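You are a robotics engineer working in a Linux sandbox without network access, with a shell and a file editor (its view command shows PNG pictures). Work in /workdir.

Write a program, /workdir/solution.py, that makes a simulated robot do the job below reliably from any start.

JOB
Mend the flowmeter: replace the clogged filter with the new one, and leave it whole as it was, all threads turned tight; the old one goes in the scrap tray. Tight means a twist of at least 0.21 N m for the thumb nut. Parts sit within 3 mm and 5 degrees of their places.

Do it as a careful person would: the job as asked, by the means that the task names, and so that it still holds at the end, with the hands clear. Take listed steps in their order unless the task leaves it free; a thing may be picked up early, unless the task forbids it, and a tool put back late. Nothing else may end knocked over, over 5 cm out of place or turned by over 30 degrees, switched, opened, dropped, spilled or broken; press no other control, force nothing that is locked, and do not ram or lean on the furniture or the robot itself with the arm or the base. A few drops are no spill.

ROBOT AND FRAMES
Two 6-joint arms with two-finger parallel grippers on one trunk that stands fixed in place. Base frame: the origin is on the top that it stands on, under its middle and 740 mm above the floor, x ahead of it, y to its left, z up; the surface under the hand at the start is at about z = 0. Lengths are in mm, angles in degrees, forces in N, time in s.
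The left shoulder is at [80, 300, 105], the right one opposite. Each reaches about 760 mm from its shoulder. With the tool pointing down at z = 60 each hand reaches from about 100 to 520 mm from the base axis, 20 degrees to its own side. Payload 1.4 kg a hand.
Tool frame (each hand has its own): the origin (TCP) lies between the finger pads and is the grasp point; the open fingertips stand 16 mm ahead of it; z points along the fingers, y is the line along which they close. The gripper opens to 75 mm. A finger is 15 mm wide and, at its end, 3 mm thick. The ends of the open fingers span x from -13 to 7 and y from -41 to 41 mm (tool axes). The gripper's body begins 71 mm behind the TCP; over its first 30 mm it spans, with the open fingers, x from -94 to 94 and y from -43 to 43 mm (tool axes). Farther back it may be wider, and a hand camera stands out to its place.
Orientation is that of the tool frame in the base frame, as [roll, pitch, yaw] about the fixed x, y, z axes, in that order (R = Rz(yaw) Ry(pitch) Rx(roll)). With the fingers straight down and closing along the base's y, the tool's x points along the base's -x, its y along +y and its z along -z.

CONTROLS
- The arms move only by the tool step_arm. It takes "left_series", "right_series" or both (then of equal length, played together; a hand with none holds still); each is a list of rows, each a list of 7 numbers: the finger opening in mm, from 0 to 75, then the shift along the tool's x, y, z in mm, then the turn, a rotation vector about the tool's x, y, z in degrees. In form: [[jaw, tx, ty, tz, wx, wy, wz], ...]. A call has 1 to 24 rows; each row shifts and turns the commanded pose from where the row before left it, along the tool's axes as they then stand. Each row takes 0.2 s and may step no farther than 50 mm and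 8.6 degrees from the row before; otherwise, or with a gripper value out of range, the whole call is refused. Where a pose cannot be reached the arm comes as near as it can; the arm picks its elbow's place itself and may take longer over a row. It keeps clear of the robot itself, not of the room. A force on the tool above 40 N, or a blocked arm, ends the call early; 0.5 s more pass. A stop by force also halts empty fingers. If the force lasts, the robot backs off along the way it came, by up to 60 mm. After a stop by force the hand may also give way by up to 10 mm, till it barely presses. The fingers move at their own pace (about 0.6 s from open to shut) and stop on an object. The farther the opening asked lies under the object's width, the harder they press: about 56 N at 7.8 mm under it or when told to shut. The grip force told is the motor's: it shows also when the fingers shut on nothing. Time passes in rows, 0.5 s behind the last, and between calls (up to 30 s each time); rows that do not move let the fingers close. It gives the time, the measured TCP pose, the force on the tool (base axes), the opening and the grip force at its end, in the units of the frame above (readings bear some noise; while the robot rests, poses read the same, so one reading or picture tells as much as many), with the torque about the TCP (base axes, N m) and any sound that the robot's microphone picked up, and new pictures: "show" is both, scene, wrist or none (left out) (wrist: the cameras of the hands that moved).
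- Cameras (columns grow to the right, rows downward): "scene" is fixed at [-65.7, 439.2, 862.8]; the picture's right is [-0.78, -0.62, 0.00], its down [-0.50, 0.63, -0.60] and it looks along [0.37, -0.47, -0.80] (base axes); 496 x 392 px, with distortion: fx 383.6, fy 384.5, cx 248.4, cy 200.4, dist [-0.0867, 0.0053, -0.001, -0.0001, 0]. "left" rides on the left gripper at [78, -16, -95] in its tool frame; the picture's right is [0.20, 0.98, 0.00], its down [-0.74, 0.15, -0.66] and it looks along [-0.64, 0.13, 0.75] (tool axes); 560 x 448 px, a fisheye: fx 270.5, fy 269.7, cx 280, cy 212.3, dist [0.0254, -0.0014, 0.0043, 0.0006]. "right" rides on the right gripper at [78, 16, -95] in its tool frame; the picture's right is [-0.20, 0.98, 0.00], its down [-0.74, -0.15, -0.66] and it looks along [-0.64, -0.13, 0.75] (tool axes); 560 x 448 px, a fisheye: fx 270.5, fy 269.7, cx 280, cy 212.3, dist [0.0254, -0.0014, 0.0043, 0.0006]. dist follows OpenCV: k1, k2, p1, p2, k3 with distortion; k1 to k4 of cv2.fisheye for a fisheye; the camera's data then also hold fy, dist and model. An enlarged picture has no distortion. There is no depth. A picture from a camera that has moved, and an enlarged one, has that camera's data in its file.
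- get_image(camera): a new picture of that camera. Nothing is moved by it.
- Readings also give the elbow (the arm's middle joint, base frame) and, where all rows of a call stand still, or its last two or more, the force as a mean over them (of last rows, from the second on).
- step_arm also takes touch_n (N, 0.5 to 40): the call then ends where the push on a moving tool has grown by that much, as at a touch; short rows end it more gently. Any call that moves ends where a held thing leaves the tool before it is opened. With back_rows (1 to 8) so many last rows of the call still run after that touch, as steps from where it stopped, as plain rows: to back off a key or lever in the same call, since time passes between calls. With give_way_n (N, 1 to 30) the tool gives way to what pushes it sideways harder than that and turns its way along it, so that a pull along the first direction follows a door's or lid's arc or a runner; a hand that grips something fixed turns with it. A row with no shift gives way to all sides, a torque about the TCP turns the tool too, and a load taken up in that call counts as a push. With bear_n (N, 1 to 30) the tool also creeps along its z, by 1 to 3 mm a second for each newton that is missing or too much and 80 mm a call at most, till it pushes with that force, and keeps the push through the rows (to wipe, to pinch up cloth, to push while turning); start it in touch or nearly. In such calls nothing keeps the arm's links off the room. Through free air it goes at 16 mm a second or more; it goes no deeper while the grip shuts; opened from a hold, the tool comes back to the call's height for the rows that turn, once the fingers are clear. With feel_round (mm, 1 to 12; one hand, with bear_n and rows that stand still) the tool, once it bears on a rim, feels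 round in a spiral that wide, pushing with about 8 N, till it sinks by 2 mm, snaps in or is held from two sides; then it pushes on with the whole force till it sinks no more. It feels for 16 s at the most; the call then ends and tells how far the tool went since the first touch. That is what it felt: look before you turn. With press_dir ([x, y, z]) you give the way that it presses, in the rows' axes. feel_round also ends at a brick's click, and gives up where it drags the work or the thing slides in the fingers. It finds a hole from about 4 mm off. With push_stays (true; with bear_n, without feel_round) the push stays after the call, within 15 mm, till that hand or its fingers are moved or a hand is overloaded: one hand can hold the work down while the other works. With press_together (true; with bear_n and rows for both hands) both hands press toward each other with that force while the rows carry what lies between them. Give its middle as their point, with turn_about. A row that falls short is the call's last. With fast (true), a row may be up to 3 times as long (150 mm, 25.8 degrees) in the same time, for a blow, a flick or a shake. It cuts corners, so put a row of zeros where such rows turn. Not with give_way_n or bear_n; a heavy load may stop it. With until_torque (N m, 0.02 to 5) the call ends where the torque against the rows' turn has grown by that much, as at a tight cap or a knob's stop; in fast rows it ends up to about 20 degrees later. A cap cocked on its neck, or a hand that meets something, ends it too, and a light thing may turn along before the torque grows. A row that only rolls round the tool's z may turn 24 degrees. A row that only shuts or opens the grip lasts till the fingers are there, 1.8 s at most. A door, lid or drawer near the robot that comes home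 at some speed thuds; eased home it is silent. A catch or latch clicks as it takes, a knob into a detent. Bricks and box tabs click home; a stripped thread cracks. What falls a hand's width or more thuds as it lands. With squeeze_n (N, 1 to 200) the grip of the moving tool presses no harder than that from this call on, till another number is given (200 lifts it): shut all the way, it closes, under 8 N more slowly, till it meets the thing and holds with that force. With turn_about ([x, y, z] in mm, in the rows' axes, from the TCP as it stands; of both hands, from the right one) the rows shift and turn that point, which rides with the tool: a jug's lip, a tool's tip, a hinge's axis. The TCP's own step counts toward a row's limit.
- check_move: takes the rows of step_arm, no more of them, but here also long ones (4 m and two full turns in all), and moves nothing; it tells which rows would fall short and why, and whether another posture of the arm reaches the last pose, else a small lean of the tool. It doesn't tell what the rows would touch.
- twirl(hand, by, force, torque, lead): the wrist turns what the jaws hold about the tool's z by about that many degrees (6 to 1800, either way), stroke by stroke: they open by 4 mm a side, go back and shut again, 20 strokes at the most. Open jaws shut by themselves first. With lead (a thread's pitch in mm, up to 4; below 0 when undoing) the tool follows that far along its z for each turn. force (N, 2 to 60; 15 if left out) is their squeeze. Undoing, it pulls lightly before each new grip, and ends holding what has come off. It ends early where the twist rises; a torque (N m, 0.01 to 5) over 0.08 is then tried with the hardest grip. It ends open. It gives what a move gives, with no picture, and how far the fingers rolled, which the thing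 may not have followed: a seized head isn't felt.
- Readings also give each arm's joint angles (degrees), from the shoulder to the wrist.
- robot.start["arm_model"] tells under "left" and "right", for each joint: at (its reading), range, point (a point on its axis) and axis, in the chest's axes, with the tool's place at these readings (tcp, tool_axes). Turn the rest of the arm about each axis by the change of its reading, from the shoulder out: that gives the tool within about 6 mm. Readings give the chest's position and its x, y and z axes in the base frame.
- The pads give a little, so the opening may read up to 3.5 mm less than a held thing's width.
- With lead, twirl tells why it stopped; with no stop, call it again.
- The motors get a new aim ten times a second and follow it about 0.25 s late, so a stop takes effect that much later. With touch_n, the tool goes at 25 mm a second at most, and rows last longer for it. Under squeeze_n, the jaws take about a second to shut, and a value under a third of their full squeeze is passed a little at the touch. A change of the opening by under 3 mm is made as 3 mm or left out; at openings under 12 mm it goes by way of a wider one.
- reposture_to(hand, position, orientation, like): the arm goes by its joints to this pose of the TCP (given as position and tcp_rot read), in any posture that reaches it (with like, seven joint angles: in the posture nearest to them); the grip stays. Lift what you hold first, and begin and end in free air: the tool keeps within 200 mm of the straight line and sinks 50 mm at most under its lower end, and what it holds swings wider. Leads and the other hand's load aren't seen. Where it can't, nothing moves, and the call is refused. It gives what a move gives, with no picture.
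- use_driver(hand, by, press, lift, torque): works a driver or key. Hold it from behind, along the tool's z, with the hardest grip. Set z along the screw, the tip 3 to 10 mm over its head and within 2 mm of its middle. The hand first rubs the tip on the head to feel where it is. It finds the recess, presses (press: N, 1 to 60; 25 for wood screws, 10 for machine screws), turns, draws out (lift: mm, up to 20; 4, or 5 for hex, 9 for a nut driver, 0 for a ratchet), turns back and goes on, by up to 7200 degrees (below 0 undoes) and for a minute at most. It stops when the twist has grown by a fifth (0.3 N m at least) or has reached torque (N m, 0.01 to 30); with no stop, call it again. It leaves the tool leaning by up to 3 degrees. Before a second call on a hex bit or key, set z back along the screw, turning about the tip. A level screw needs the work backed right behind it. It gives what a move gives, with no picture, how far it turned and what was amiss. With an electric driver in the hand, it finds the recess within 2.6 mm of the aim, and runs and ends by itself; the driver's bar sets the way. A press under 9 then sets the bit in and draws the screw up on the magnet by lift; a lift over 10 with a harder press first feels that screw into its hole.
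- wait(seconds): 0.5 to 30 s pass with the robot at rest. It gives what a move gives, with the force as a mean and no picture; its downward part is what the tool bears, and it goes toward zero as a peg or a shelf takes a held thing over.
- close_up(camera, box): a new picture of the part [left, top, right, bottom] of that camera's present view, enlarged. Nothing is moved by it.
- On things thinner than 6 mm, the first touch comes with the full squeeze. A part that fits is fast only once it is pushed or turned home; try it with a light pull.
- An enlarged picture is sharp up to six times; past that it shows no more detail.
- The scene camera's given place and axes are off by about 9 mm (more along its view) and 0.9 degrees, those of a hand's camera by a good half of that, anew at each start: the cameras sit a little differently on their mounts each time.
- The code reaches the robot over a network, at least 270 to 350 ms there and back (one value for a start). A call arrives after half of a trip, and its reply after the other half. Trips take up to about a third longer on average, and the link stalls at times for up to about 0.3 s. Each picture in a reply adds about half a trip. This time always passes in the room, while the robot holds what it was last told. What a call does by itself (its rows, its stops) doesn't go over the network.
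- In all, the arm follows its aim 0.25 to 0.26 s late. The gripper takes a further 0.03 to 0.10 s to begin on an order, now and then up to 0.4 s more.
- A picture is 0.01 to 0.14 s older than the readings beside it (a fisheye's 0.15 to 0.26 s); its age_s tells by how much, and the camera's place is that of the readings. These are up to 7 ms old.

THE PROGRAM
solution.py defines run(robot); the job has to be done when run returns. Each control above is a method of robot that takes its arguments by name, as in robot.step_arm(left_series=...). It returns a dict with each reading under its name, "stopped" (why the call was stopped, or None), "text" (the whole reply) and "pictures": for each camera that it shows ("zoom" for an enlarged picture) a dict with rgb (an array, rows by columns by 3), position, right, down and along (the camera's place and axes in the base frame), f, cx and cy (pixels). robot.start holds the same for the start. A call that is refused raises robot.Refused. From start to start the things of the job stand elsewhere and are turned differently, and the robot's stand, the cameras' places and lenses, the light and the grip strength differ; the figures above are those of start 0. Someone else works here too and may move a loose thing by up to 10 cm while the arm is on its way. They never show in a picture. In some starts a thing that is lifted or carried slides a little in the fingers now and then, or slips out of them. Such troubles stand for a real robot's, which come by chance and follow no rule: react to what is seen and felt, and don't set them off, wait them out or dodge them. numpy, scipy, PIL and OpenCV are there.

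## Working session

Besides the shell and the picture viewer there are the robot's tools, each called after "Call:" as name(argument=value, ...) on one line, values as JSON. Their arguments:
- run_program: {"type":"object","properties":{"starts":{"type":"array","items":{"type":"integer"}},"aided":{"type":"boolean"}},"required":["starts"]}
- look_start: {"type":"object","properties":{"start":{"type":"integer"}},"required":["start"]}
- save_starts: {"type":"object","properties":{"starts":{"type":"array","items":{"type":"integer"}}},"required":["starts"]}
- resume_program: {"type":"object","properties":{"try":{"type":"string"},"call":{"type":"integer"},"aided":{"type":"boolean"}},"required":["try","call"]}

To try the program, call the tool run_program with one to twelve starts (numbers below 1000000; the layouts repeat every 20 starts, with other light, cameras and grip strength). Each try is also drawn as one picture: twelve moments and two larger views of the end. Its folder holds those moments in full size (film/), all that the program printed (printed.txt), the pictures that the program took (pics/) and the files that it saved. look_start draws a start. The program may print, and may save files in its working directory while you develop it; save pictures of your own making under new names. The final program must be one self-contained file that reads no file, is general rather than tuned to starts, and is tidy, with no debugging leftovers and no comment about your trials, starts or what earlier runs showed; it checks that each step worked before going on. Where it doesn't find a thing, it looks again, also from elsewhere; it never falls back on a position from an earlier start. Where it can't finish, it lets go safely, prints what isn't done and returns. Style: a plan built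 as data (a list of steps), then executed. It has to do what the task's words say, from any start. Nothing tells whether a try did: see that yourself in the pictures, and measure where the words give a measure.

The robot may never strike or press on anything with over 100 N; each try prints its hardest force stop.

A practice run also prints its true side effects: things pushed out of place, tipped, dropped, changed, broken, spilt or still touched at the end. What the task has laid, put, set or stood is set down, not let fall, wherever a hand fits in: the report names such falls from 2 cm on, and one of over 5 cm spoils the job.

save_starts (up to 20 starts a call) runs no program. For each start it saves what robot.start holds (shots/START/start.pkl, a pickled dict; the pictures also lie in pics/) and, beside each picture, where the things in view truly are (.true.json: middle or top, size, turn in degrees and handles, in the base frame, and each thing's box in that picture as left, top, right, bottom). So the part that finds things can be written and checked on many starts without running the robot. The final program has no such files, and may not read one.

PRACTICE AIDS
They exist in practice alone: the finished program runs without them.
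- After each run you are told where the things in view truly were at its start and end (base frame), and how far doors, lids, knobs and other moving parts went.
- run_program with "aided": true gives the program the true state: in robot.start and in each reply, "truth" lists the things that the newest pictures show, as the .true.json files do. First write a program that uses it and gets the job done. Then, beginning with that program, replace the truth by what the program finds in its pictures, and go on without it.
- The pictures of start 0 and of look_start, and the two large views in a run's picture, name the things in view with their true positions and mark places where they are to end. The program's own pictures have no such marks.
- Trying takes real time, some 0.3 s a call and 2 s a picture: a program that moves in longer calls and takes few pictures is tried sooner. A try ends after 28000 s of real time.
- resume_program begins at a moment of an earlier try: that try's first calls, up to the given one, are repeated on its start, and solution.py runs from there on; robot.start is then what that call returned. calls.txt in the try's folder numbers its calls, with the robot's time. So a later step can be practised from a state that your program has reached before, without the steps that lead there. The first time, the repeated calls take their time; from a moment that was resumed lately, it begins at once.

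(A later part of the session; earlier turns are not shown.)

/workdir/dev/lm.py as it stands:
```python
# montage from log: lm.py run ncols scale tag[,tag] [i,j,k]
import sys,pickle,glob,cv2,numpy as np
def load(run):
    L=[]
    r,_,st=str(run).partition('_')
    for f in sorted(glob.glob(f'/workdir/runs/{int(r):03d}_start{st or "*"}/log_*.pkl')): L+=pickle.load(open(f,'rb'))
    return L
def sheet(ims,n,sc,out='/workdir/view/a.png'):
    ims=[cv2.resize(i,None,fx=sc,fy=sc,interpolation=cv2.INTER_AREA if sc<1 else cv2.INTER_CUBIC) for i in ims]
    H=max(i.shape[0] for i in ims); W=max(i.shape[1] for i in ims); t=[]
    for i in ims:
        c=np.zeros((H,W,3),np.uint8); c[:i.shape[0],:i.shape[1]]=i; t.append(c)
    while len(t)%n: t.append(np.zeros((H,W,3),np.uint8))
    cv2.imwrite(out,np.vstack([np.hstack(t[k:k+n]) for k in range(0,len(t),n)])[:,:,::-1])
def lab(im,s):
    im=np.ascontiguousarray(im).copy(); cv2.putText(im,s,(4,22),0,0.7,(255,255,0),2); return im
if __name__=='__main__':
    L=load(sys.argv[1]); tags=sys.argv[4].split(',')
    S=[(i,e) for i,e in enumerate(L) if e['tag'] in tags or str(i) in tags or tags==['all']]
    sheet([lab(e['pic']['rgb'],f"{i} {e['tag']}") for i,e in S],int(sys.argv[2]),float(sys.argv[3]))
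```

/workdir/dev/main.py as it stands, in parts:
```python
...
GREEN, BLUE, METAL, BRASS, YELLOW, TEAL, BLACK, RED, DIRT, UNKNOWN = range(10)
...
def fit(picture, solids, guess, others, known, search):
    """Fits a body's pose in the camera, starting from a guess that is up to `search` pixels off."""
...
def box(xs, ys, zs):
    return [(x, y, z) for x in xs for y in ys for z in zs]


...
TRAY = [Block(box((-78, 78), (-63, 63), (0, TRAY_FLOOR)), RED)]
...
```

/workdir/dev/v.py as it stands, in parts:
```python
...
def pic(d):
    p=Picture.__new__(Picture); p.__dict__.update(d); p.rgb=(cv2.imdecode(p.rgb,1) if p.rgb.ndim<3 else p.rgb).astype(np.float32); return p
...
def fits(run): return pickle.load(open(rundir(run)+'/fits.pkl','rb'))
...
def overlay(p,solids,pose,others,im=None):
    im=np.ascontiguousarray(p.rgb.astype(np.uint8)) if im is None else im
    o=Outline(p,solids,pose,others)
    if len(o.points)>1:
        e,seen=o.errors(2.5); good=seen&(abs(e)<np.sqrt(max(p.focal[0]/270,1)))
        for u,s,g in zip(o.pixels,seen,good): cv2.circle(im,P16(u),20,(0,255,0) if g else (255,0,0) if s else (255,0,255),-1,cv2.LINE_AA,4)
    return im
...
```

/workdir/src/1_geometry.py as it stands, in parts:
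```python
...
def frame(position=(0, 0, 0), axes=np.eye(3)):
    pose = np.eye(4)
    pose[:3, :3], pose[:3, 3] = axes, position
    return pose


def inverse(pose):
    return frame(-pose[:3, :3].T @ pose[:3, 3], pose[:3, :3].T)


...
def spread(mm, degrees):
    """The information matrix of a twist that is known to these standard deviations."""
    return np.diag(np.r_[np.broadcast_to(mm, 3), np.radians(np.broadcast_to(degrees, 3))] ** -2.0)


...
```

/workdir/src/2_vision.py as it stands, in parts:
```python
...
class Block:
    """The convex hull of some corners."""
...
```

```bash
cd /workdir; sed -n 1,142p runs/021_start7/trace.txt | cut -c1-170 | awk 'NR<40 || /True/ || /travel/' | head -70; cat runs/021_start7/printed.txt | head -40; ls runs/021_start7 | head -30
```

```text
   0.0  == MARK (0, 'raise the hands') call 0 rt 0
   2.8  synchronise [-0.1 -0.4 -0.2  0.1 -0.  -0.2]
   6.5  travel left [175.  499.2 175. ] off [0.2 0.1 2. ] lag [-0.  -0.3 -0.1  0.1  0.   0. ]
   9.5  synchronise [-0.1 -0.2 -0.4  0.3 -0.1 -0.3]
  13.2  travel right [ 175.  -499.2  175. ] off [ 1.2 -1.3  3.4] lag [-0.2 -0.2 -0.   0.2 -0.1 -0.1]
  13.2  == MARK (1, 'find the flowmeter') call 6 rt 6
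  14.7  travel right [ 175.  -499.2  175. ] off [ 0.3 -0.8  2.2] lag [-0.1 -0.3  0.3  0.  -0.1  0. ]
  14.7  spot_meter scene True #3 share 0.66 n 267 [360.  20.   0.] 0.9 [360.   0.   0.]
  14.7  == MARK (2, 'calibrate the nearer arm') call 9 rt 10
  14.7  use
  18.3   travel right [-193.1 -516.2  175. ] off [-0.5  1.6 -0.1] lag [-0.1 -0.2  0.2 -0.  -0.1  0. ]
  19.3   grip (75,) 75.0 0.1
  20.6   travel left [-177.5  482.   175. ] off [ 0.2 -0.2  1.9] lag [ 0.  -0.2  0.   0.1  0.1  0.2]
  20.6   calibrate_mount True #6 share 0.99 n 168
  26.9   travel left [-50.4  48.6 175. ] off [-0.9  0.2  1.6] lag [ 0.  -0.   0.1  0.  -0.1  0. ]
  26.9   look_at_meter True #8 share 0.87 n 207 [14.8 10.8 -0.6  0.2 -0.2 -0.7]
  30.8   travel left [-57.9 -15.7 165. ] off [0.7 1.1 0.8] lag [-0.  -0.1  0.3 -0.2  0.  -0.1]
  30.8   look_at_meter True #9 share 0.95 n 249 [-1.5  1.2  1.  -0.2 -0.  -0.1]
  36.0   travel left [ 14.9  58.1 165. ] off [-1.2 -0.1 -2.4] lag [-0.  -0.2  0.2 -0.3 -0.1  0. ]
  36.0   look_at_meter True #10 share 0.95 n 267 [-0.6  1.1 -0.  -0.1 -0.1  0.1]
  39.5   travel left [-21.5  20.9 150. ] off [0.3 1.6 0.3] lag [-0.1  0.1 -0.2  0.   0.  -0.1]
  39.5   look_at_meter True #11 share 0.90 n 238 [ 0.5  0.6  0.3 -0.   0.  -0. ]
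  39.5  == MARK (3, 'find the new filter') call 21 rt 26
  47.2  travel left [-205.1  493.1  173.3] off [ 1.3  1.6 -0.6] lag [ 0.  -0.1 -0.1  0.1  0.  -0.1]
  47.2  spot new filter
  47.2   sight new filter scene False #12 share 0.23 n 32
  47.2   sight new filter scene False #13 share 0.15 n 14
  47.2   sight new filter scene False #14 share 0.39 n 30
  54.0  travel left [-146.3  132.9  173.3] off [-0.4  0.3  2.1] lag [-0.1  0.   0.  -0.  -0.1 -0.1]
  54.0  spot new filter
  54.0   sight new filter left False #15 share 0.18 n 15
  54.0   sight new filter left False #16 share 0.17 n 18
  54.0   sight new filter left False #17 share 0.23 n 23
  59.2  travel left [-84.  297.6 173.3] off [-0.3  0.6  0.4] lag [-0.1  0.   0.1 -0.1  0.  -0.1]
  59.2  spot new filter
  59.2   sight new filter left False #18 share 0.00 n 0
  59.2   sight new filter left False #19 share 0.14 n 27
  59.2   sight new filter left False #20 share 0.16 n 33
  64.4  travel left [-156.4  458.   173.3] off [-0.7 -0.1  0.1] lag [-0.   0.1  0.  -0.1  0.2 -0.1]
  68.5  travel left [-205.1  493.1  173.3] off [ 0.5  0.5 -0.6] lag [-0.  -0.1  0.1 -0.1  0.1 -0.2]
  74.1  travel right [-139.8 -155.2  175. ] off [ 1.3 -0.9  0.4] lag [ 0.1 -0.2  0.3 -0.1 -0.  -0.1]
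  79.3  travel right [ -75.  -318.9  175. ] off [-1.6  1.5 -0.2] lag [-0.1 -0.1  0.1 -0.1 -0.1  0. ]
  83.6  travel right [-144.9 -480.4  175. ] off [-0.1 -1.   0.6] lag [-0.1 -0.1  0.2 -0.1 -0.1  0.1]
  89.9  travel right [-193.1 -516.2  175. ] off [ 0.3 -0.3  3.3] lag [ 0.1 -0.   0.1  0.1  0.1  0.1]
  96.6  travel right [-139.8 -155.2  175. ] off [-0.2 -0.1 -0.8] lag [ 0.1 -0.1  0.   0.1  0.1 -0. ]
 101.7  travel right [ -75.  -318.9  175. ] off [-0.3  0.  -0.8] lag [ 0.  -0.  -0.1  0.2  0.   0.1]
 106.3  travel right [-144.9 -480.4  175. ] off [ 1.  -0.1 -0.8] lag [-0.1 -0.1 -0.1  0.2 -0.   0.1]
 108.8  travel right [-193.1 -516.2  175. ] off [1.1 0.4 0.5] lag [-0.2 -0.  -0.1  0.3 -0.1  0. ]
 112.9  travel left [-146.3  132.9  173.3] off [-1.7 -0.8 -0.4] lag [ 0.1  0.2 -0.1  0.1 -0.  -0.2]
 117.9  travel left [-84.  297.6 173.3] off [-0.2  1.3 -0.1] lag [-0.   0.1 -0.1  0.   0.1 -0.1]
 122.9  travel left [-156.4  458.   173.3] off [ 0.1  0.2 -0.6] lag [ 0.   0.  -0.1 -0.   0.1 -0. ]
 131.2  travel left [-205.1  493.1  173.3] off [0.6 0.1 3.7] lag [ 0.1 -0.1  0.1  0.   0.  -0. ]
 138.0  travel left [-146.3  132.9  173.3] off [-0.2 -0.3  1.2] lag [ 0.1 -0.1  0.2 -0.1 -0.  -0.1]
 143.1  travel left [-84.  297.6 173.3] off [-0.9  1.4 -0.7] lag [-0.  -0.   0.1 -0.1  0.1  0. ]
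 148.1  travel left [-156.4  458.   173.3] off [-1.1  0.8 -0.9] lag [-0.2  0.  -0.1  0.1  0.1 -0.2]
 152.6  travel left [-205.1  493.1  173.3] off [ 0.7 -0.8  1. ] lag [-0.   0.2 -0.1  0.1  0.1 -0.1]
 156.7  travel right [-139.8 -155.2  175. ] off [ 0.9 -0.3  1.4] lag [-0.  -0.1  0.1  0.2 -0.  -0.2]
 162.0  travel right [ -75.  -318.9  175. ] off [-1.6  0.5  0.4] lag [-0.1  0.1 -0.   0.1 -0.1 -0.2]
 166.5  travel right [-144.9 -480.4  175. ] off [ 1.4 -0.9 -0.6] lag [-0.2 -0.2  0.2  0.1 -0.1 -0.1]
 172.8  travel right [-193.1 -516.2  175. ] off [ 0.5 -0.3  3.6] lag [-0.  -0.1  0.1 -0.1  0.1  0.1]
 179.4  travel right [-139.8 -155.2  175. ] off [ 0.6  0.3 -0.1] lag [ 0.1  0.  -0.   0.   0.2 -0.1]
 179.4   sight new filter right True #67 share 0.71 n 81 [-167.2  317.6    3.8] -0.0 err[19.8 74.6  3.4] yaw -73.0 tilt 0
 185.5  travel right [-193.1 -516.2  175. ] off [ 0.4 -0.2  0.3] lag [ 0.   0.1 -0.   0.1  0.1  0. ]
 185.5   sight scrap tray scene True #80 share 0.67 n 176 [ -36.3 -292.9    2.7] -86.0 err[1.7 0.1 2.7] yaw 5.0 tilt 0
Trouble: the new filter is not to be seen
Trouble: the new filter is not to be seen
Trouble: the new filter is not to be seen
Trouble: the left arm was stopped: out of reach
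Trouble: a pose is out of the left arm's reach
Trouble: a pose is out of the left arm's reach
Trouble: a pose is out of the left arm's reach
NOT DONE fit the new filter
calls.txt
film
film.png
fits.pkl
pics
printed.txt
solution.py
state_0.pkl
state_136.pkl
state_139.pkl
state_21.pkl
state_243.pkl
state_310.pkl
state_372.pkl
state_407.pkl
state_435.pkl
state_471.pkl
state_6.pkl
state_9.pkl
trace.txt
```

```bash
cd /workdir; grep -n "move tz\|tighten\|left the tool\|MARK" runs/021_start18/trace.txt | cut -c1-150 | tail -32; grep -n "move tz\|tighten\|left the tool" runs/021_start5/trace.txt | cut -c1-150| tail
```

```text
490:1153.1   !! step_arm stopped in row 6 (left hand): the held thing left the tool; the commanded pose is now the measured one ["left joints allow a 
491:1153.1   EXC spin Failed('the left arm was stopped: stopped in row 6 (left hand): the held thing left the tool; the commanded pose is now the meas
507:1179.1   !! step_arm stopped in row 7 (left hand): the held thing left the tool; the commanded pose is now the measured one ["left joints allow a 
508:1179.1   EXC spin Failed('the left arm was stopped: stopped in row 7 (left hand): the held thing left the tool; the commanded pose is now the meas
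524:1215.4  tighten thumb nut 1
526:1218.0   move tz 0.38 gap 25.2 yawlag 2.2 off [-0.5 -0.6 -1.9] F [1.2, -2.4, -0.4]
527:1219.2   move tz 0.9 gap 25.4 yawlag 4.9 off [-2.2 -2.2 -2.3] F [-7.2, 2.0, 0.2]
528:1220.5   move tz 0.79 gap 26.4 yawlag 4.6 off [-3.  -3.2 -1.9] F [-0.9, -2.3, 0.5]
531:1224.4   move tz 0.02 gap 36.3 yawlag -0.5 off [-0.3  0.4 -0.3] F [0.5, -0.7, 0.1]
537:1227.2  == MARK (15, 'screw thumb nut 2 on tight') call 614 rt 1046
582:1369.6   !! step_arm stopped in row 8 (left hand): the held thing left the tool; the commanded pose is now the measured one ["left joints allow a 
583:1369.6   EXC spin Failed('the left arm was stopped: stopped in row 8 (left hand): the held thing left the tool; the commanded pose is now the meas
599:1398.1   !! step_arm stopped in row 8 (left hand): the held thing left the tool; the commanded pose is now the measured one ["left joints allow a 
600:1398.1   EXC spin Failed('the left arm was stopped: stopped in row 8 (left hand): the held thing left the tool; the commanded pose is now the meas
616:1433.8  tighten thumb nut 2
618:1436.3   move tz 0.09 gap 26.7 yawlag 1.7 off [ 2.3 -0.2  1.7] F [1.0, -1.6, 0.2]
619:1437.7   move tz -0.13 gap 25.7 yawlag 0.3 off [ 2.9 -0.2  2. ] F [2.6, -3.0, 0.9]
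620:1439.0   move tz 0.39 gap 25.0 yawlag 1.7 off [ 3.4 -0.5  1.9] F [1.4, -2.5, 0.0]
621:1440.3   move tz 0.51 gap 25.1 yawlag 3.6 off [ 3.6 -0.9  1.9] F [0.9, -2.7, 0.9]
622:1441.6   move tz 0.68 gap 25.4 yawlag 4.3 off [ 3.6 -1.4  1.9] F [0.3, -4.1, 0.6]
625:1446.2   move tz 0.0 gap 36.1 yawlag -0.1 off [ 0.4  0.4 -0.1] F [-0.9, 0.1, -1.1]
631:1449.0  == MARK (16, 'screw thumb nut 3 on tight') call 727 rt 1221
675:1594.2  tighten thumb nut 3
677:1596.9   move tz 0.61 gap 26.3 yawlag 5.1 off [ 0.1 -0.7  0.2] F [1.1, -1.3, 0.8]
678:1598.2   move tz 0.45 gap 26.8 yawlag 4.2 off [ 0.2 -0.9  0.3] F [0.6, -1.1, 0.4]
679:1599.4   move tz 0.25 gap 26.7 yawlag 2.7 off [ 0.5 -1.5  0.2] F [0.1, -1.8, 0.8]
680:1600.7   move tz 0.06 gap 25.9 yawlag 1.5 off [ 0.2 -1.2  0.1] F [0.0, -0.8, 0.7]
681:1602.0   move tz 0.29 gap 25.0 yawlag 2.0 off [-0.3 -1.8  0.3] F [-1.3, 2.6, 0.0]
682:1603.3   move tz 0.8 gap 25.1 yawlag 5.3 off [ 0.3 -2.5  0.5] F [4.6, -4.2, 1.5]
685:1607.8   move tz -0.01 gap 36.1 yawlag -0.4 off [-0.2  0.1  1.7] F [2.8, -2.8, 0.5]
691:1610.6  == MARK (17, 'take the hand away') call 804 rt 1336
693:1619.6  == MARK (None, 'end') call 806 rt 1340
419:1001.0   !! step_arm stopped in row 8 (left hand): the held thing left the tool; the commanded pose is now the measured one ["left joints allow a 
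420:1001.0   EXC spin Failed('the left arm was stopped: stopped in row 8 (left hand): the held thing left the tool; the commanded pose is now the meas
436:1025.0   !! step_arm stopped in row 6 (left hand): the held thing left the tool; the commanded pose is now the measured one ["left joints allow a 
437:1025.0   EXC spin Failed('the left arm was stopped: stopped in row 6 (left hand): the held thing left the tool; the commanded pose is now the meas
453:1055.6   !! step_arm stopped in row 8 (left hand): the held thing left the tool; the commanded pose is now the measured one ["left joints allow a 
454:1055.6   EXC spin Failed('the left arm was stopped: stopped in row 8 (left hand): the held thing left the tool; the commanded pose is now the meas
470:1084.2   !! step_arm stopped in row 8 (left hand): the held thing left the tool; the commanded pose is now the measured one ["left joints allow a 
471:1084.2   EXC spin Failed('the left arm was stopped: stopped in row 8 (left hand): the held thing left the tool; the commanded pose is now the meas
```

View /workdir/runs/021_start7/film.png

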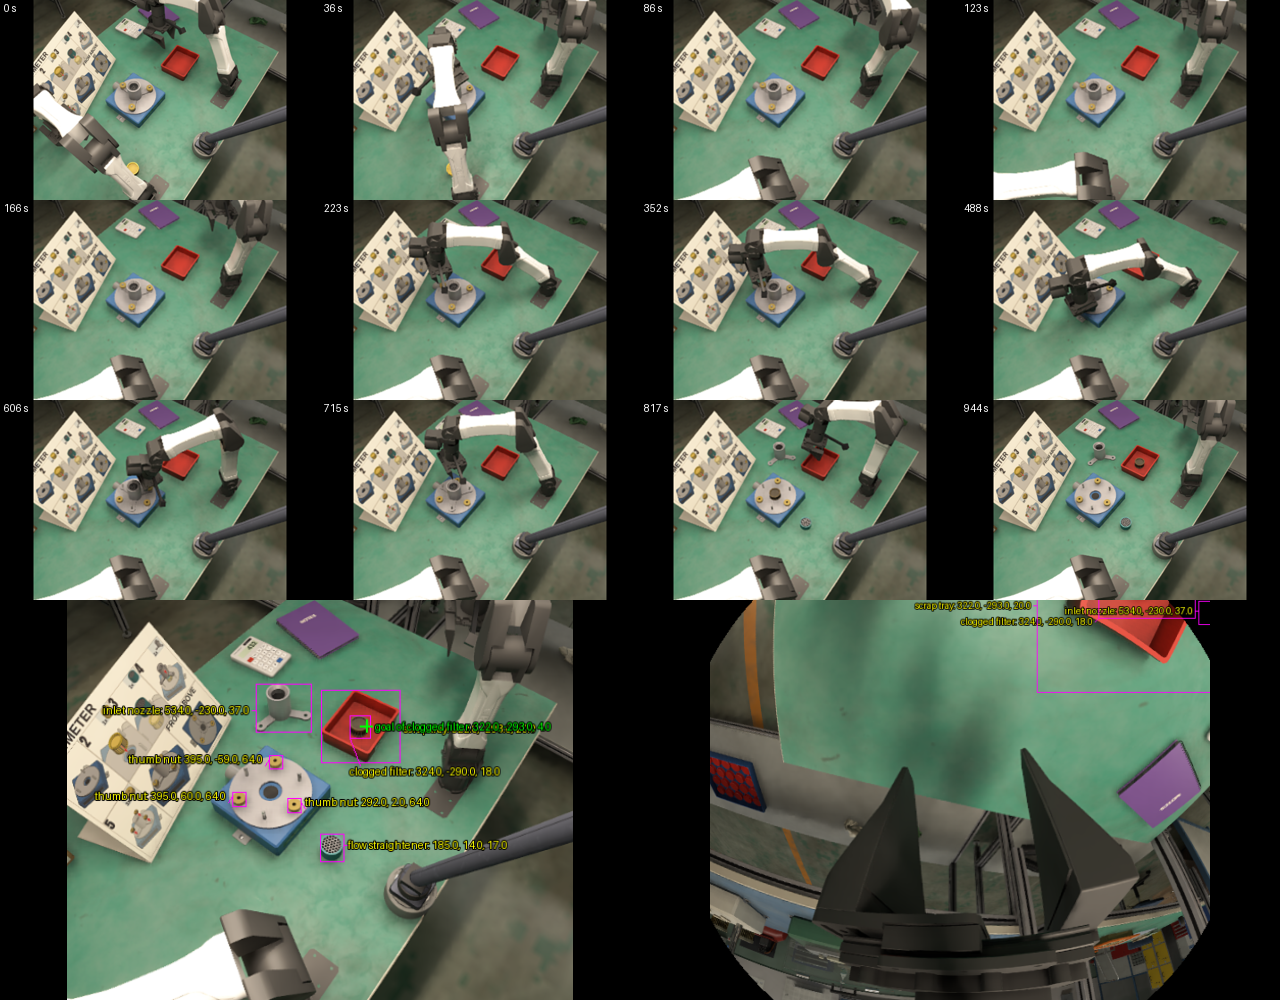

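```bash
cd /workdir; ls; ls shots | head -30; cat dev/v.py
```

```text
dev
pics
runs
shots
solution.py
src
src_old
start0
view
0
1
10
11
12
13
14
15
16
17
18
19
2
3
4
5
6
7
8
9
# viewing helpers: python3 dev/v.py shots RUN ncols scale tags | fits RUN ncols scale i,j,k
import sys,pickle,glob; sys.path.insert(0,'/workdir/dev')
from main import *
from lm import sheet,lab
np.set_printoptions(precision=2,suppress=True,linewidth=200)
Block.shaded=False; Block.__getattr__=lambda s,n: s.faces[:,2]<0.9 if n=='walls' else object.__getattribute__(s,n)
def rundir(run):
    r,_,st=str(run).partition('_'); return sorted(glob.glob(f'/workdir/runs/{int(r):03d}_start{st or "*"}'))[0]
def pic(d):
    p=Picture.__new__(Picture); p.__dict__.update(d); p.rgb=(cv2.imdecode(p.rgb,1) if p.rgb.ndim<3 else p.rgb).astype(np.float32); return p
def shots(run): return [{**e,'pic':pic(e['pic'])} for e in pickle.load(open(rundir(run)+'/shots.pkl','rb'))]
def fits(run): return pickle.load(open(rundir(run)+'/fits.pkl','rb'))
def P16(u): return tuple(int(round(x*16)) for x in u)
def overlay(p,solids,pose,others,im=None):
    im=np.ascontiguousarray(p.rgb.astype(np.uint8)) if im is None else im
    o=Outline(p,solids,pose,others)
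    if len(o.points)>1:
        e,seen=o.errors(2.5); good=seen&(abs(e)<np.sqrt(max(p.focal[0]/270,1)))
        for u,s,g in zip(o.pixels,seen,good): cv2.circle(im,P16(u),20,(0,255,0) if g else (255,0,0) if s else (255,0,255),-1,cv2.LINE_AA,4)
    return im
def ring(p,view,r,z,at=(0,0),im=None,col=(255,0,0),n=48):
    im=np.ascontiguousarray(p.rgb.astype(np.uint8)) if im is None else im
    for u in p.project(apply(view,[[*(np.array(at)+polar(r,a)),z] for a in np.linspace(0,360,n,endpoint=False)])): cv2.circle(im,P16(u),12,col,-1,cv2.LINE_AA,4)
    return im
if __name__=='__main__':
    what,run,n,sc,tags=sys.argv[1:6]; tags=tags.split(',')
    if what=='shots': sheet([lab(e['pic'].rgb.astype(np.uint8),f"{i} {e['tag']}") for i,e in enumerate(shots(run)) if e['tag'] in tags or str(i) in tags or tags==['all']],int(n),float(sc))
    else: sheet([lab(overlay(pic(e['pic']),e['solids'],e['fit'].pose,e['others']),"%d %s %.2f"%(i,e['who'],e['fit'].share)) for i,e in enumerate(fits(run)) if str(i) in tags or e['who'] in tags],int(n),float(sc))
```

```bash
cd /workdir; cat > dev/t20.py <<'E'
import json,glob,numpy as np
for s in range(20):
    T={}
    for f in glob.glob(f'shots/{s}/pics/*.true.json'):
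        d=json.load(open(f)); d=d if isinstance(d,list) else d.get('things',d)
        for t in d: T[t['name']]=t
    if s==0: print(T.keys()); print(T.get('leaflet'))
    g=lambda n:(lambda t:'%4d %4d %4d'%(*t['centre'][:2],t['yaw']) if t and 'centre' in t else '   -    -    -')(T.get(n))
    print(s, *[n[:6]+' '+g(n)+' |' for n in ('clogged filter','flow straightener','new filter','scrap tray','leaflet')])
E
python3 dev/t20.py; awk '$1>=595 && $1<=670' runs/021_start1/trace.txt | cut -c1-150
```

```text
dict_keys(['new filter', 'flow straightener', 'inlet nozzle', 'thumb nut', 'scrap', 'scrap tray', 'calculator', 'notebook', 'carton', 'leaflet'])
{'name': 'leaflet', 'centre': [637.0, 52.0, 133.0], 'size': [420.0, 193.0, 265.0], 'yaw': -91.0, 'tilt': 0, 'foot_top_z': [0.0, 265.0], 'box': [-38, 142, 239, 471]}
0 clogge    -    -    - | flow s  310   50  -90 | new fi  159  197 -121 | scrap   337 -289 -111 | leafle  637   52  -91 |
1 clogge    -    -    - | flow s  360  250  -90 | new fi  253  562  -53 | scrap   284    5  -59 | leafle  603  262  -92 |
2 clogge    -    -    - | flow s  360  100  -90 | new fi  211  176  159 | scrap   321 -175  -78 | leafle  641  191  -87 |
3 clogge    -    -    - | flow s  360  150  -90 | new fi  381  320  166 | scrap   256 -110 -128 | leafle  615  150 -106 |
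4 clogge    -    -    - | flow s  360  100  -90 | new fi  354  286   35 | scrap   342 -217  -62 | leafle  628   79  -91 |
5 clogge    -    -    - | flow s  260  150  -90 | new fi  320  380 -163 | scrap   168 -100 -113 | leafle  536  126  -92 |
6 clogge    -    -    - | flow s  360  100  -90 | new fi  257  270  -72 | scrap   301 -199 -113 | leafle  648   98  -79 |
7 clogge    -    -    - | flow s  360    0  -90 | new fi  173  243 -163 | scrap   322 -293  -85 | leafle  630  101  -72 |
8 clogge    -    -    - | flow s  360   50  -90 | new fi  402  216   87 | scrap   350 -247  -86 | leafle  667   30  -93 |
9 clogge    -    -    - | flow s  360    0  -90 | new fi  215  125   53 | scrap   347 -224  -97 | leafle  642  -33  -93 |
10 clogge    -    -    - | flow s    -    -    - | new fi  264  364  163 | scrap   265 -160  -92 | leafle  561  113  -96 |
11 clogge    -    -    - | flow s  259  250  -89 | new fi  194  522   78 | scrap   171  -30 -126 | leafle  505  349  -98 |
12 clogge    -    -    - | flow s  360  250  -90 | new fi  203  227   29 | scrap   223   60  -91 | leafle  625  300  -84 |
13 clogge    -    -    - | flow s  360    0  -90 | new fi  229  167  123 | scrap   398 -270  -94 | leafle  667   78  -88 |
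14 clogge    -    -    - | flow s  310  250  -90 | new fi  269  446 -163 | scrap   330  -69  -59 | leafle  544  270  -91 |
15 clogge    -    -    - | flow s  310  200  -90 | new fi  143  200  146 | scrap   192  -45  -63 | leafle  626  315  -88 |
16 clogge    -    -    - | flow s  360  100  -90 | new fi  299  312  -57 | scrap   360 -210  -88 | leafle  637   97  -82 |
17 clogge    -    -    - | flow s  360  100  -90 | new fi  161  124  -47 | scrap   347 -261 -106 | leafle  592   62  -82 |
18 clogge    -    -    - | flow s  310  100  -90 | new fi  235  279   -5 | scrap   305 -205  -95 | leafle  560  126  -76 |
19 clogge    -    -    - | flow s  360  250  -90 | new fi  286  503  -43 | scrap   313   31 -106 | leafle  609  302  -81 |
 596.9   travel left [  0.   0. 138.] off [-2.6  7.9  2. ] lag [-0.6 -0.9  0.8 -0.2 -0.2 -0.5]
 596.9   look_at_meter True #74 share 0.87 n 108 [ 0.8  0.5 -0.3 -0.1  0.1  0. ]
 596.9   sight flow straightener left True #75 share 0.95 n 329 [ 1.4 -0.8 73.4] 0.0 err[ 0.4 -0.8 -0.6] yaw 0.0 tilt 0
 596.9  take flow straightener
 596.9   best left [ 15.   -9.9 -78. ]
 600.8   grip (60,) 59.8 0.1
 603.3   travel left [  1.4  -0.8 123.4] off [-2.4  1.6 -0.6] lag [-0.8 -0.4  0.1  0.2 -0.4 -0.8]
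 603.3   look_at_meter True #76 share 0.97 n 135 [-0.2 -0.3 -0.1  0.  -0.  -0.1]
 603.3   sight flow straightener left True #77 share 0.95 n 313 [ 1.   0.  73.4] 0.0 err[ 0.   0.  -0.6] yaw 0.0 tilt 0
 608.2   ease_down [ 1.   0.  87.4] off [ 0.1 -0.   0.6]
 610.5   grip (0, 20) 46.7 16.1
 612.4   slide [ 1.   0.  98.4] off [-1.5  1.2 -2.9] F [1.0, 0.1, 0.3]
 613.9   slide [  1.   0. 105.] off [-1.1  1.7 -3.3] F [-3.1, 0.6, -1.6]
 613.9  put
 613.9   check_hold True #78 share 0.97 n 319 [-0.1  1.8 87.4] lean 0.1 yaw -0.4 hold [ 5.   0.1 29.8] err[-0.1  0.8 -0.6] yaw 0.0 tilt 0
 620.4   travel left [-230.1 -289.9   30.3] off [-4.1  4.7  2.3] lag [-1.   0.6 -0.9  0.3 -0.3 -0.8]
 620.4   check_hold True #79 share 0.91 n 298 [-234.1 -285.4   18.3] lean 0.3 yaw -67.9 hold [ 5.   0.1 29.9] err[ 0.9 -0.3  2.3] yaw -68.0 tilt 0
 625.2   ease_down [-230.1 -289.9   17.3] off [ 0.3 -0.7  0.6]
 626.5   slide [-230.1 -289.9   12.3] off [ 0.5 -0.5  2.8] F [0.1, -1.3, 1.9]
 627.7   slide [-230.1 -289.9   10.1] off [ 0.4 -0.5  4.6] F [1.2, 0.5, 5.9]
 628.8   slide [-230.1 -289.9   13.7] off [ 0.6 -0.5  1.5] F [-0.4, 0.8, -0.5]
 628.8   let_go flow straightener
 630.5    grip (60,) 59.7 0.1
 632.0  check_place flow straightener
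 632.0   sight flow straightener left True #80 share 0.94 n 347 [-230.7 -290.7    1.2] -68.1 err[-0.7 -1.7  1.2] yaw -68.0 tilt 0
 632.0  == MARK (10, 'put the clogged filter in the scrap tray') call 305 rt 504
 632.0  locate scrap tray
 632.0   best left [-20]
 636.0   travel left [ -86.2 -252.    70. ] off [-0.   4.   3.9] lag [-0.4  1.3 -1.8  0.6  0.1 -0.5]
 636.0   sight scrap tray left False #81 share 0.51 n 122
 636.0   spot scrap tray
 636.0    sight scrap tray left False #94 share 0.30 n 67
 636.0    sight scrap tray left False #107 share 0.23 n 47
 636.0    sight scrap tray left False #120 share 0.15 n 31
 636.0   best left [60]
 653.6   travel left [ -86.2 -252.    70. ] off [ 2.1 -2.4 -0.4] lag [-0.4  1.1 -1.6  0.7 -0.  -0.7]
 653.6   sight scrap tray left False #121 share 0.42 n 105
 653.6   spot scrap tray
 653.6    sight scrap tray left True #134 share 0.27 n 61 [ -71.9 -238.6    0.2] -58.4 err[4.1 6.4 0.2] yaw 31.0 tilt 0
 653.6   best left [60]
 661.6   travel left [ -71.9 -238.6   70. ] off [ 3.4 -1.7 -1.8] lag [-0.6  0.6 -1.   0.6 -0.2 -0.8]
 661.6   sight scrap tray left True #135 share 0.69 n 181 [ -73.2 -239.8    0.2] -58.9 err[2.8 5.2 0.2] yaw 31.0 tilt 0
 661.6  locate clogged filter
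 661.6   best left [80]
 667.4   travel left [  0.    0.  107.2] off [6.3 1.8 0. ] lag [-1.   0.  -0.8  1.1 -0.2 -1.4]
 667.4   look_at_meter True #136 share 1.00 n 157 [ 0.2 -0.5  0.1  0.   0.   0. ]
 667.4   sight clogged filter left True #137 share 0.87 n 197 [ 0.7  1.4 50.1] -0.0 err[-0.3  0.4 -0.3] yaw 0.0 tilt 0
 667.4  take clogged filter
 667.4   best left [  0.   -9.5 -51.8]
```

```bash
cd /workdir; python3 - <<'E'
import json,glob
d=json.load(open(glob.glob('shots/1/pics/*scene.true.json')[0])); d=d if isinstance(d,list) else d.get('things',d)
for t in d:
    if t['name'] in('scrap','scrap tray','carton','calculator','notebook'): print(t)
E
python3 dev/v.py fits 21_1 3 0.75 81,121,135; cp view/a.png view/b.png; grep -h "sight scrap tray" runs/021_start{18,5,7}/trace.txt | cut -c1-140; cat dev/dims.py | head -40
```

```text
{'name': 'scrap', 'top': [284.0, 5.0, 4.0], 'size': [142.0, 112.0], 'yaw': -59.0}
{'name': 'notebook', 'centre': [640.0, -280.0, 7.0], 'size': [155.0, 210.0, 13.0], 'yaw': -104.0, 'tilt': 0, 'foot_top_z': [0.0, 13.0], 'box': [418, 247, 503, 298]}
{'name': 'scrap tray', 'centre': [284.0, 5.0, 20.0], 'size': [158.0, 128.0, 40.0], 'yaw': -59.0, 'tilt': 0, 'foot_top_z': [0.0, 40.0], 'box': [248, 244, 321, 300]}
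{'name': 'calculator', 'centre': [690.0, -90.0, 10.0], 'size': [100.0, 145.0, 20.0], 'yaw': -84.0, 'tilt': 0, 'foot_top_z': [0.0, 20.0]}
  49.2   sight scrap tray scene False #25 share 0.14 n 38
  59.2   sight scrap tray left False #38 share 0.06 n 8
  59.2   sight scrap tray left False #51 share 0.22 n 35
  81.8   sight scrap tray right False #64 share 0.39 n 54
  81.8   sight scrap tray right False #77 share 0.07 n 9
  89.5   sight scrap tray right True #90 share 0.75 n 120 [   7.1 -267.    -2. ] -97.0 err[12.1 38.  -2. ] yaw -5.0 tilt 0
 695.6   sight scrap tray left False #149 share 0.40 n 121
 695.6    sight scrap tray left True #162 share 0.61 n 162 [  13.2 -338.6   -8.2] -94.8 err[ 18.2 -33.6  -8.2] yaw -5.0 tilt 0
 703.6   sight scrap tray left False #163 share 0.33 n 93
 703.6    sight scrap tray left False #176 share 0.28 n 62
 703.6    sight scrap tray left False #189 share 0.23 n 45
 703.6    sight scrap tray left False #202 share 0.28 n 74
 730.2   sight scrap tray right False #203 share 0.17 n 49
 730.2    sight scrap tray right False #216 share 0.31 n 74
 730.2    sight scrap tray right False #229 share 0.15 n 22
 730.2    sight scrap tray right False #242 share 0.16 n 28
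 747.8    sight scrap tray scene False #255 share 0.06 n 15
 758.2    sight scrap tray right False #268 share 0.39 n 52
 758.2    sight scrap tray right False #281 share 0.09 n 26
 768.5    sight scrap tray right True #294 share 0.30 n 64 [  -0.1 -314.4    3.3] -95.4 err[ 4.9 -9.4  3.3] yaw -5.0 tilt 0
 776.1   sight scrap tray right True #295 share 0.81 n 212 [  -0.7 -312.9   -0.5] -95.1 err[ 4.3 -7.9 -0.5] yaw -5.0 tilt 0
 804.4   sight scrap tray right True #300 share 0.75 n 190 [  -2.3 -311.3   -2.3] -95.4 err[ 2.7 -6.3 -2.3] yaw -5.0 tilt 0
 822.1   sight scrap tray right True #303 share 0.78 n 209 [  -3.2 -311.2   -2. ] -95.4 err[ 1.8 -6.2 -2. ] yaw -5.0 tilt 0
  44.5   sight scrap tray scene False #25 share 0.11 n 27
  44.5   sight scrap tray scene False #38 share 0.09 n 19
  56.0   sight scrap tray left True #51 share 0.26 n 52 [ -80.8 -264.4    6.1] -22.2 err[ 11.2 -14.4   6.1] yaw -23.0 tilt 0
 642.4   sight scrap tray left False #102 share 0.06 n 16
 642.4    sight scrap tray left True #115 share 0.83 n 116 [-180.2 -240.4    3.1] 57.9 err[-0.2  1.6  3.1] yaw -31.0 tilt 0
 654.6   sight scrap tray left True #116 share 0.63 n 142 [-181.9 -240.7   -0.1] 58.8 err[-1.9  1.3 -0.1] yaw -31.0 tilt 0
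 685.6   sight scrap tray left True #121 share 0.69 n 142 [-183.1 -239.9   -0.5] 58.7 err[-3.1  2.1 -0.5] yaw -31.0 tilt 0
 714.8   sight scrap tray left True #124 share 0.65 n 147 [-182.8 -240.     0.1] 58.5 err[-2.8  2.   0.1] yaw -31.0 tilt 0
 185.5   sight scrap tray scene True #80 share 0.67 n 176 [ -36.3 -292.9    2.7] -86.0 err[1.7 0.1 2.7] yaw 5.0 tilt 0
 817.1   sight scrap tray right True #139 share 0.81 n 227 [ -37.2 -291.6   -1. ] -85.4 err[ 0.8  1.4 -1. ] yaw 5.0 tilt 0
 844.6   sight scrap tray right True #144 share 0.76 n 196 [ -37.4 -290.9   -0.8] -85.4 err[ 0.6  2.1 -0.8] yaw 5.0 tilt 0
 862.6   sight scrap tray right True #147 share 0.80 n 226 [ -37.7 -289.9   -0.4] -85.1 err[ 0.3  3.1 -0.4] yaw 5.0 tilt 0
from dbg import *
from scipy.spatial import cKDTree
def fitdims(build,p0,free,views,rounds=4,verbose=True,reaches=(6,4,3,2.5,2.5,2.5,2.5,2.5)):
    """views: dict(shots=[dict(pic,others,..)],T,info,T0); build(p,shot)->solids"""
    p=dict(p0)
    for it in range(rounds):
        H=np.eye(len(free))/9.; g=np.array([(p0[k]-p[k])/9. for k in free]); keep=[]; allr=[]
        for v in views:
            A=v['info'].copy(); B=np.zeros((6,len(free))); ga=-v['info']@untwist(inv(v['T0'])@v['T'])
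            for sh in v['shots']:
                pic=sh['pic']; S=build(p,sh); X,uv,n,a,b=contour(pic,S,v['T'],sh['others'])
                if len(X)<5: continue
                e,ok=measure(pic,uv,n,a,b,reaches[it]); J=jacobian(pic,v['T'],X,n); eye=inv(v['T'])[:3,3]
                def dist(S):
                    O=[s.outline(eye,.4) for s in S if s.edges]; XX=np.vstack([o[0] for o in O]); DD=np.vstack([o[1] for o in O])
                    i=cKDTree(XX).query(X)[1]; Q=XX[i]+DD[i]*((X-XX[i])*DD[i]).sum(1)[:,None]
                    return ((pic.project(apply(v['T'],Q))-uv)*n).sum(1)
                d0=dist(S); K=np.stack([(dist(build({**p,k:p[k]+.1},sh))-d0)/.1 for k in free],1)
                K[abs(K)>8*pic.f[0]/np.linalg.norm(eye)+5]=0
                w=ok/(1+(e/(reaches[it]/2.5))**2)**2/.8**2
                A+=J.T@(J*w[:,None]); B+=J.T@(K*w[:,None]); ga+=J.T@(w*e); H+=K.T@(K*w[:,None]); g+=K.T@(w*e); allr.append(e[ok])
            H-=B.T@np.linalg.solve(A,B); g-=B.T@np.linalg.solve(A,ga); keep.append((A,B,ga))
        dp=np.linalg.solve(H,g)
        for k,d in zip(free,dp): p[k]+=d
        for v,(A,B,ga) in zip(views,keep): v['T']=v['T']@twist(np.linalg.solve(A,ga-B@dp))
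        if verbose and it>=rounds-2: print('mad %.2f'%np.median(abs(np.concatenate(allr))),{k:round(float(p[k]),2) for k in free})
    print('sd',dict(zip(free,np.sqrt(np.diag(np.linalg.inv(H))).round(2).tolist())))
    return p
```

View /workdir/view/b.png

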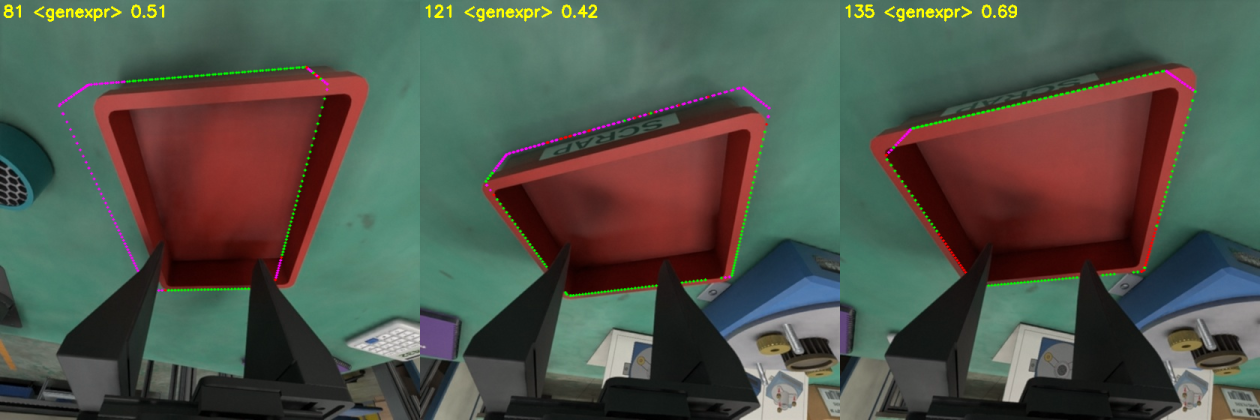

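```bash
cd /workdir; cat > dev/t21.py <<'E'
from v import *
import time
def tray(hx=79,hy=64,t=8,c=4,shaded=True,label=True):
    T=[Block(box((-hx+t,hx-t),(-hy+t,hy-t),(0,4)),RED)]
    for s in(-1,1):
        T.append(Block(np.array(box([hx-t],(-hy,hy),(0,40))+box([hx-c],(-hy,hy),(0,40))+box([hx],(c-hy,hy-c),(0,40)))*[s,1,1],RED,shaded=shaded))
        T.append(Block(np.array(box((t-hx,hx-t),(hy-t,hy),(0,40)))*[1,s,1],RED,shaded=shaded))
    if label: T.append(Block(box((-40,40),(-hy-.5,hy+.5),(0,0.1))+box((-40,40),(-hy-.5,hy+.5),(0,0.1)),UNKNOWN,edges=False))
    return T
if __name__=='__main__':
  E=[]
  for run,ids in (('21_1',[81,121,135]),('21_18',[149,163,203,295,300]),('21_5',[116,121]),('21_7',[139])):
    F=fits(run); E+=[F[i] for i in ids]
  ims=[]
  for e in E:
    p=pic(e['pic']); out=[]
    for name,T in (('old',TRAY),('thick',tray(shaded=False,label=False)),('shaded',tray(label=False))):
        t0=time.time()
        f=max((fit(p,T,e['guess']@frame([x,y,0]),e['others'],spread([10,10,3],[1,1,10]),60) for x,y in((0,0),(20,0),(-20,0),(0,20),(0,-20))),key=lambda f:f.merit)
        out.append('%s %.2f n%d %s'%(name,f.share,f.count,(inverse(e['guess'])@f.pose)[:3,3].round(1)))
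    print(*out,sep=' | ')
    ims.append(overlay(p,T,f.pose,e['others']))
  sheet(ims[:8],4,0.7)
E
cd dev; time python3 t21.py
```

```text
old 0.76 n185 [ 1.7 15.8  0.7] | thick 0.73 n128 [-1.2 13.   4.4] | shaded 0.51 n216 [-0.2 16.3  1.6]
old 0.66 n159 [-4.2 19.2  0.3] | thick 0.67 n111 [-3.3 12.3  0.5] | shaded 0.49 n199 [ 1.7 12.4  3. ]
old 0.75 n200 [ 6.6 -4.3  1.3] | thick 0.69 n121 [ 0.5 -0.5 -1.4] | shaded 0.44 n187 [-0.6 -0.8 -0.1]
old 0.54 n169 [34.5 -3.5  1.2] | thick 0.58 n112 [28.7 -5.6  2. ] | shaded 0.48 n222 [19.5 -2.2 -0.7]
old 0.50 n145 [  0.2 -18.6  -0.8] | thick 0.68 n119 [-10.7 -12.9  -5.2] | shaded 0.51 n206 [-16.7  -6.3  -6. ]
old 0.75 n124 [-18.5 -12.5  -2.5] | thick 0.92 n133 [-21.7 -15.   -1.2] | shaded 0.64 n231 [-18.5 -14.2  -1.4]
old 0.81 n212 [-1.5 -0.8 -0.5] | thick 0.83 n150 [-1.4 -1.5 -1.6] | shaded 0.47 n207 [-4.5 -2.5  2.3]
old 0.70 n177 [-1.4 -1.9 -1.8] | thick 0.78 n124 [-1.3 -0.7 -3.5] | shaded 0.49 n183 [-0.5 -1.  -1.9]
old 0.67 n154 [-0.  -1.   4.9] | thick 0.68 n107 [-1.1 -0.5  2.6] | shaded 0.47 n183 [-13.2  -6.4  -4.2]
old 0.74 n157 [ 1.  -1.3  5.7] | thick 0.77 n104 [-0.3 -1.5  3.7] | shaded 0.51 n175 [-1.6 -2.1  6.8]
old 0.77 n216 [-1.4 -0.8 -1. ] | thick 0.57 n109 [ 2.1 -0.6  0. ] | shaded 0.45 n206 [ 2.  -0.4  1.4]
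real	0m50.533s
user	1m6.018s
sys	0m0.149s
```

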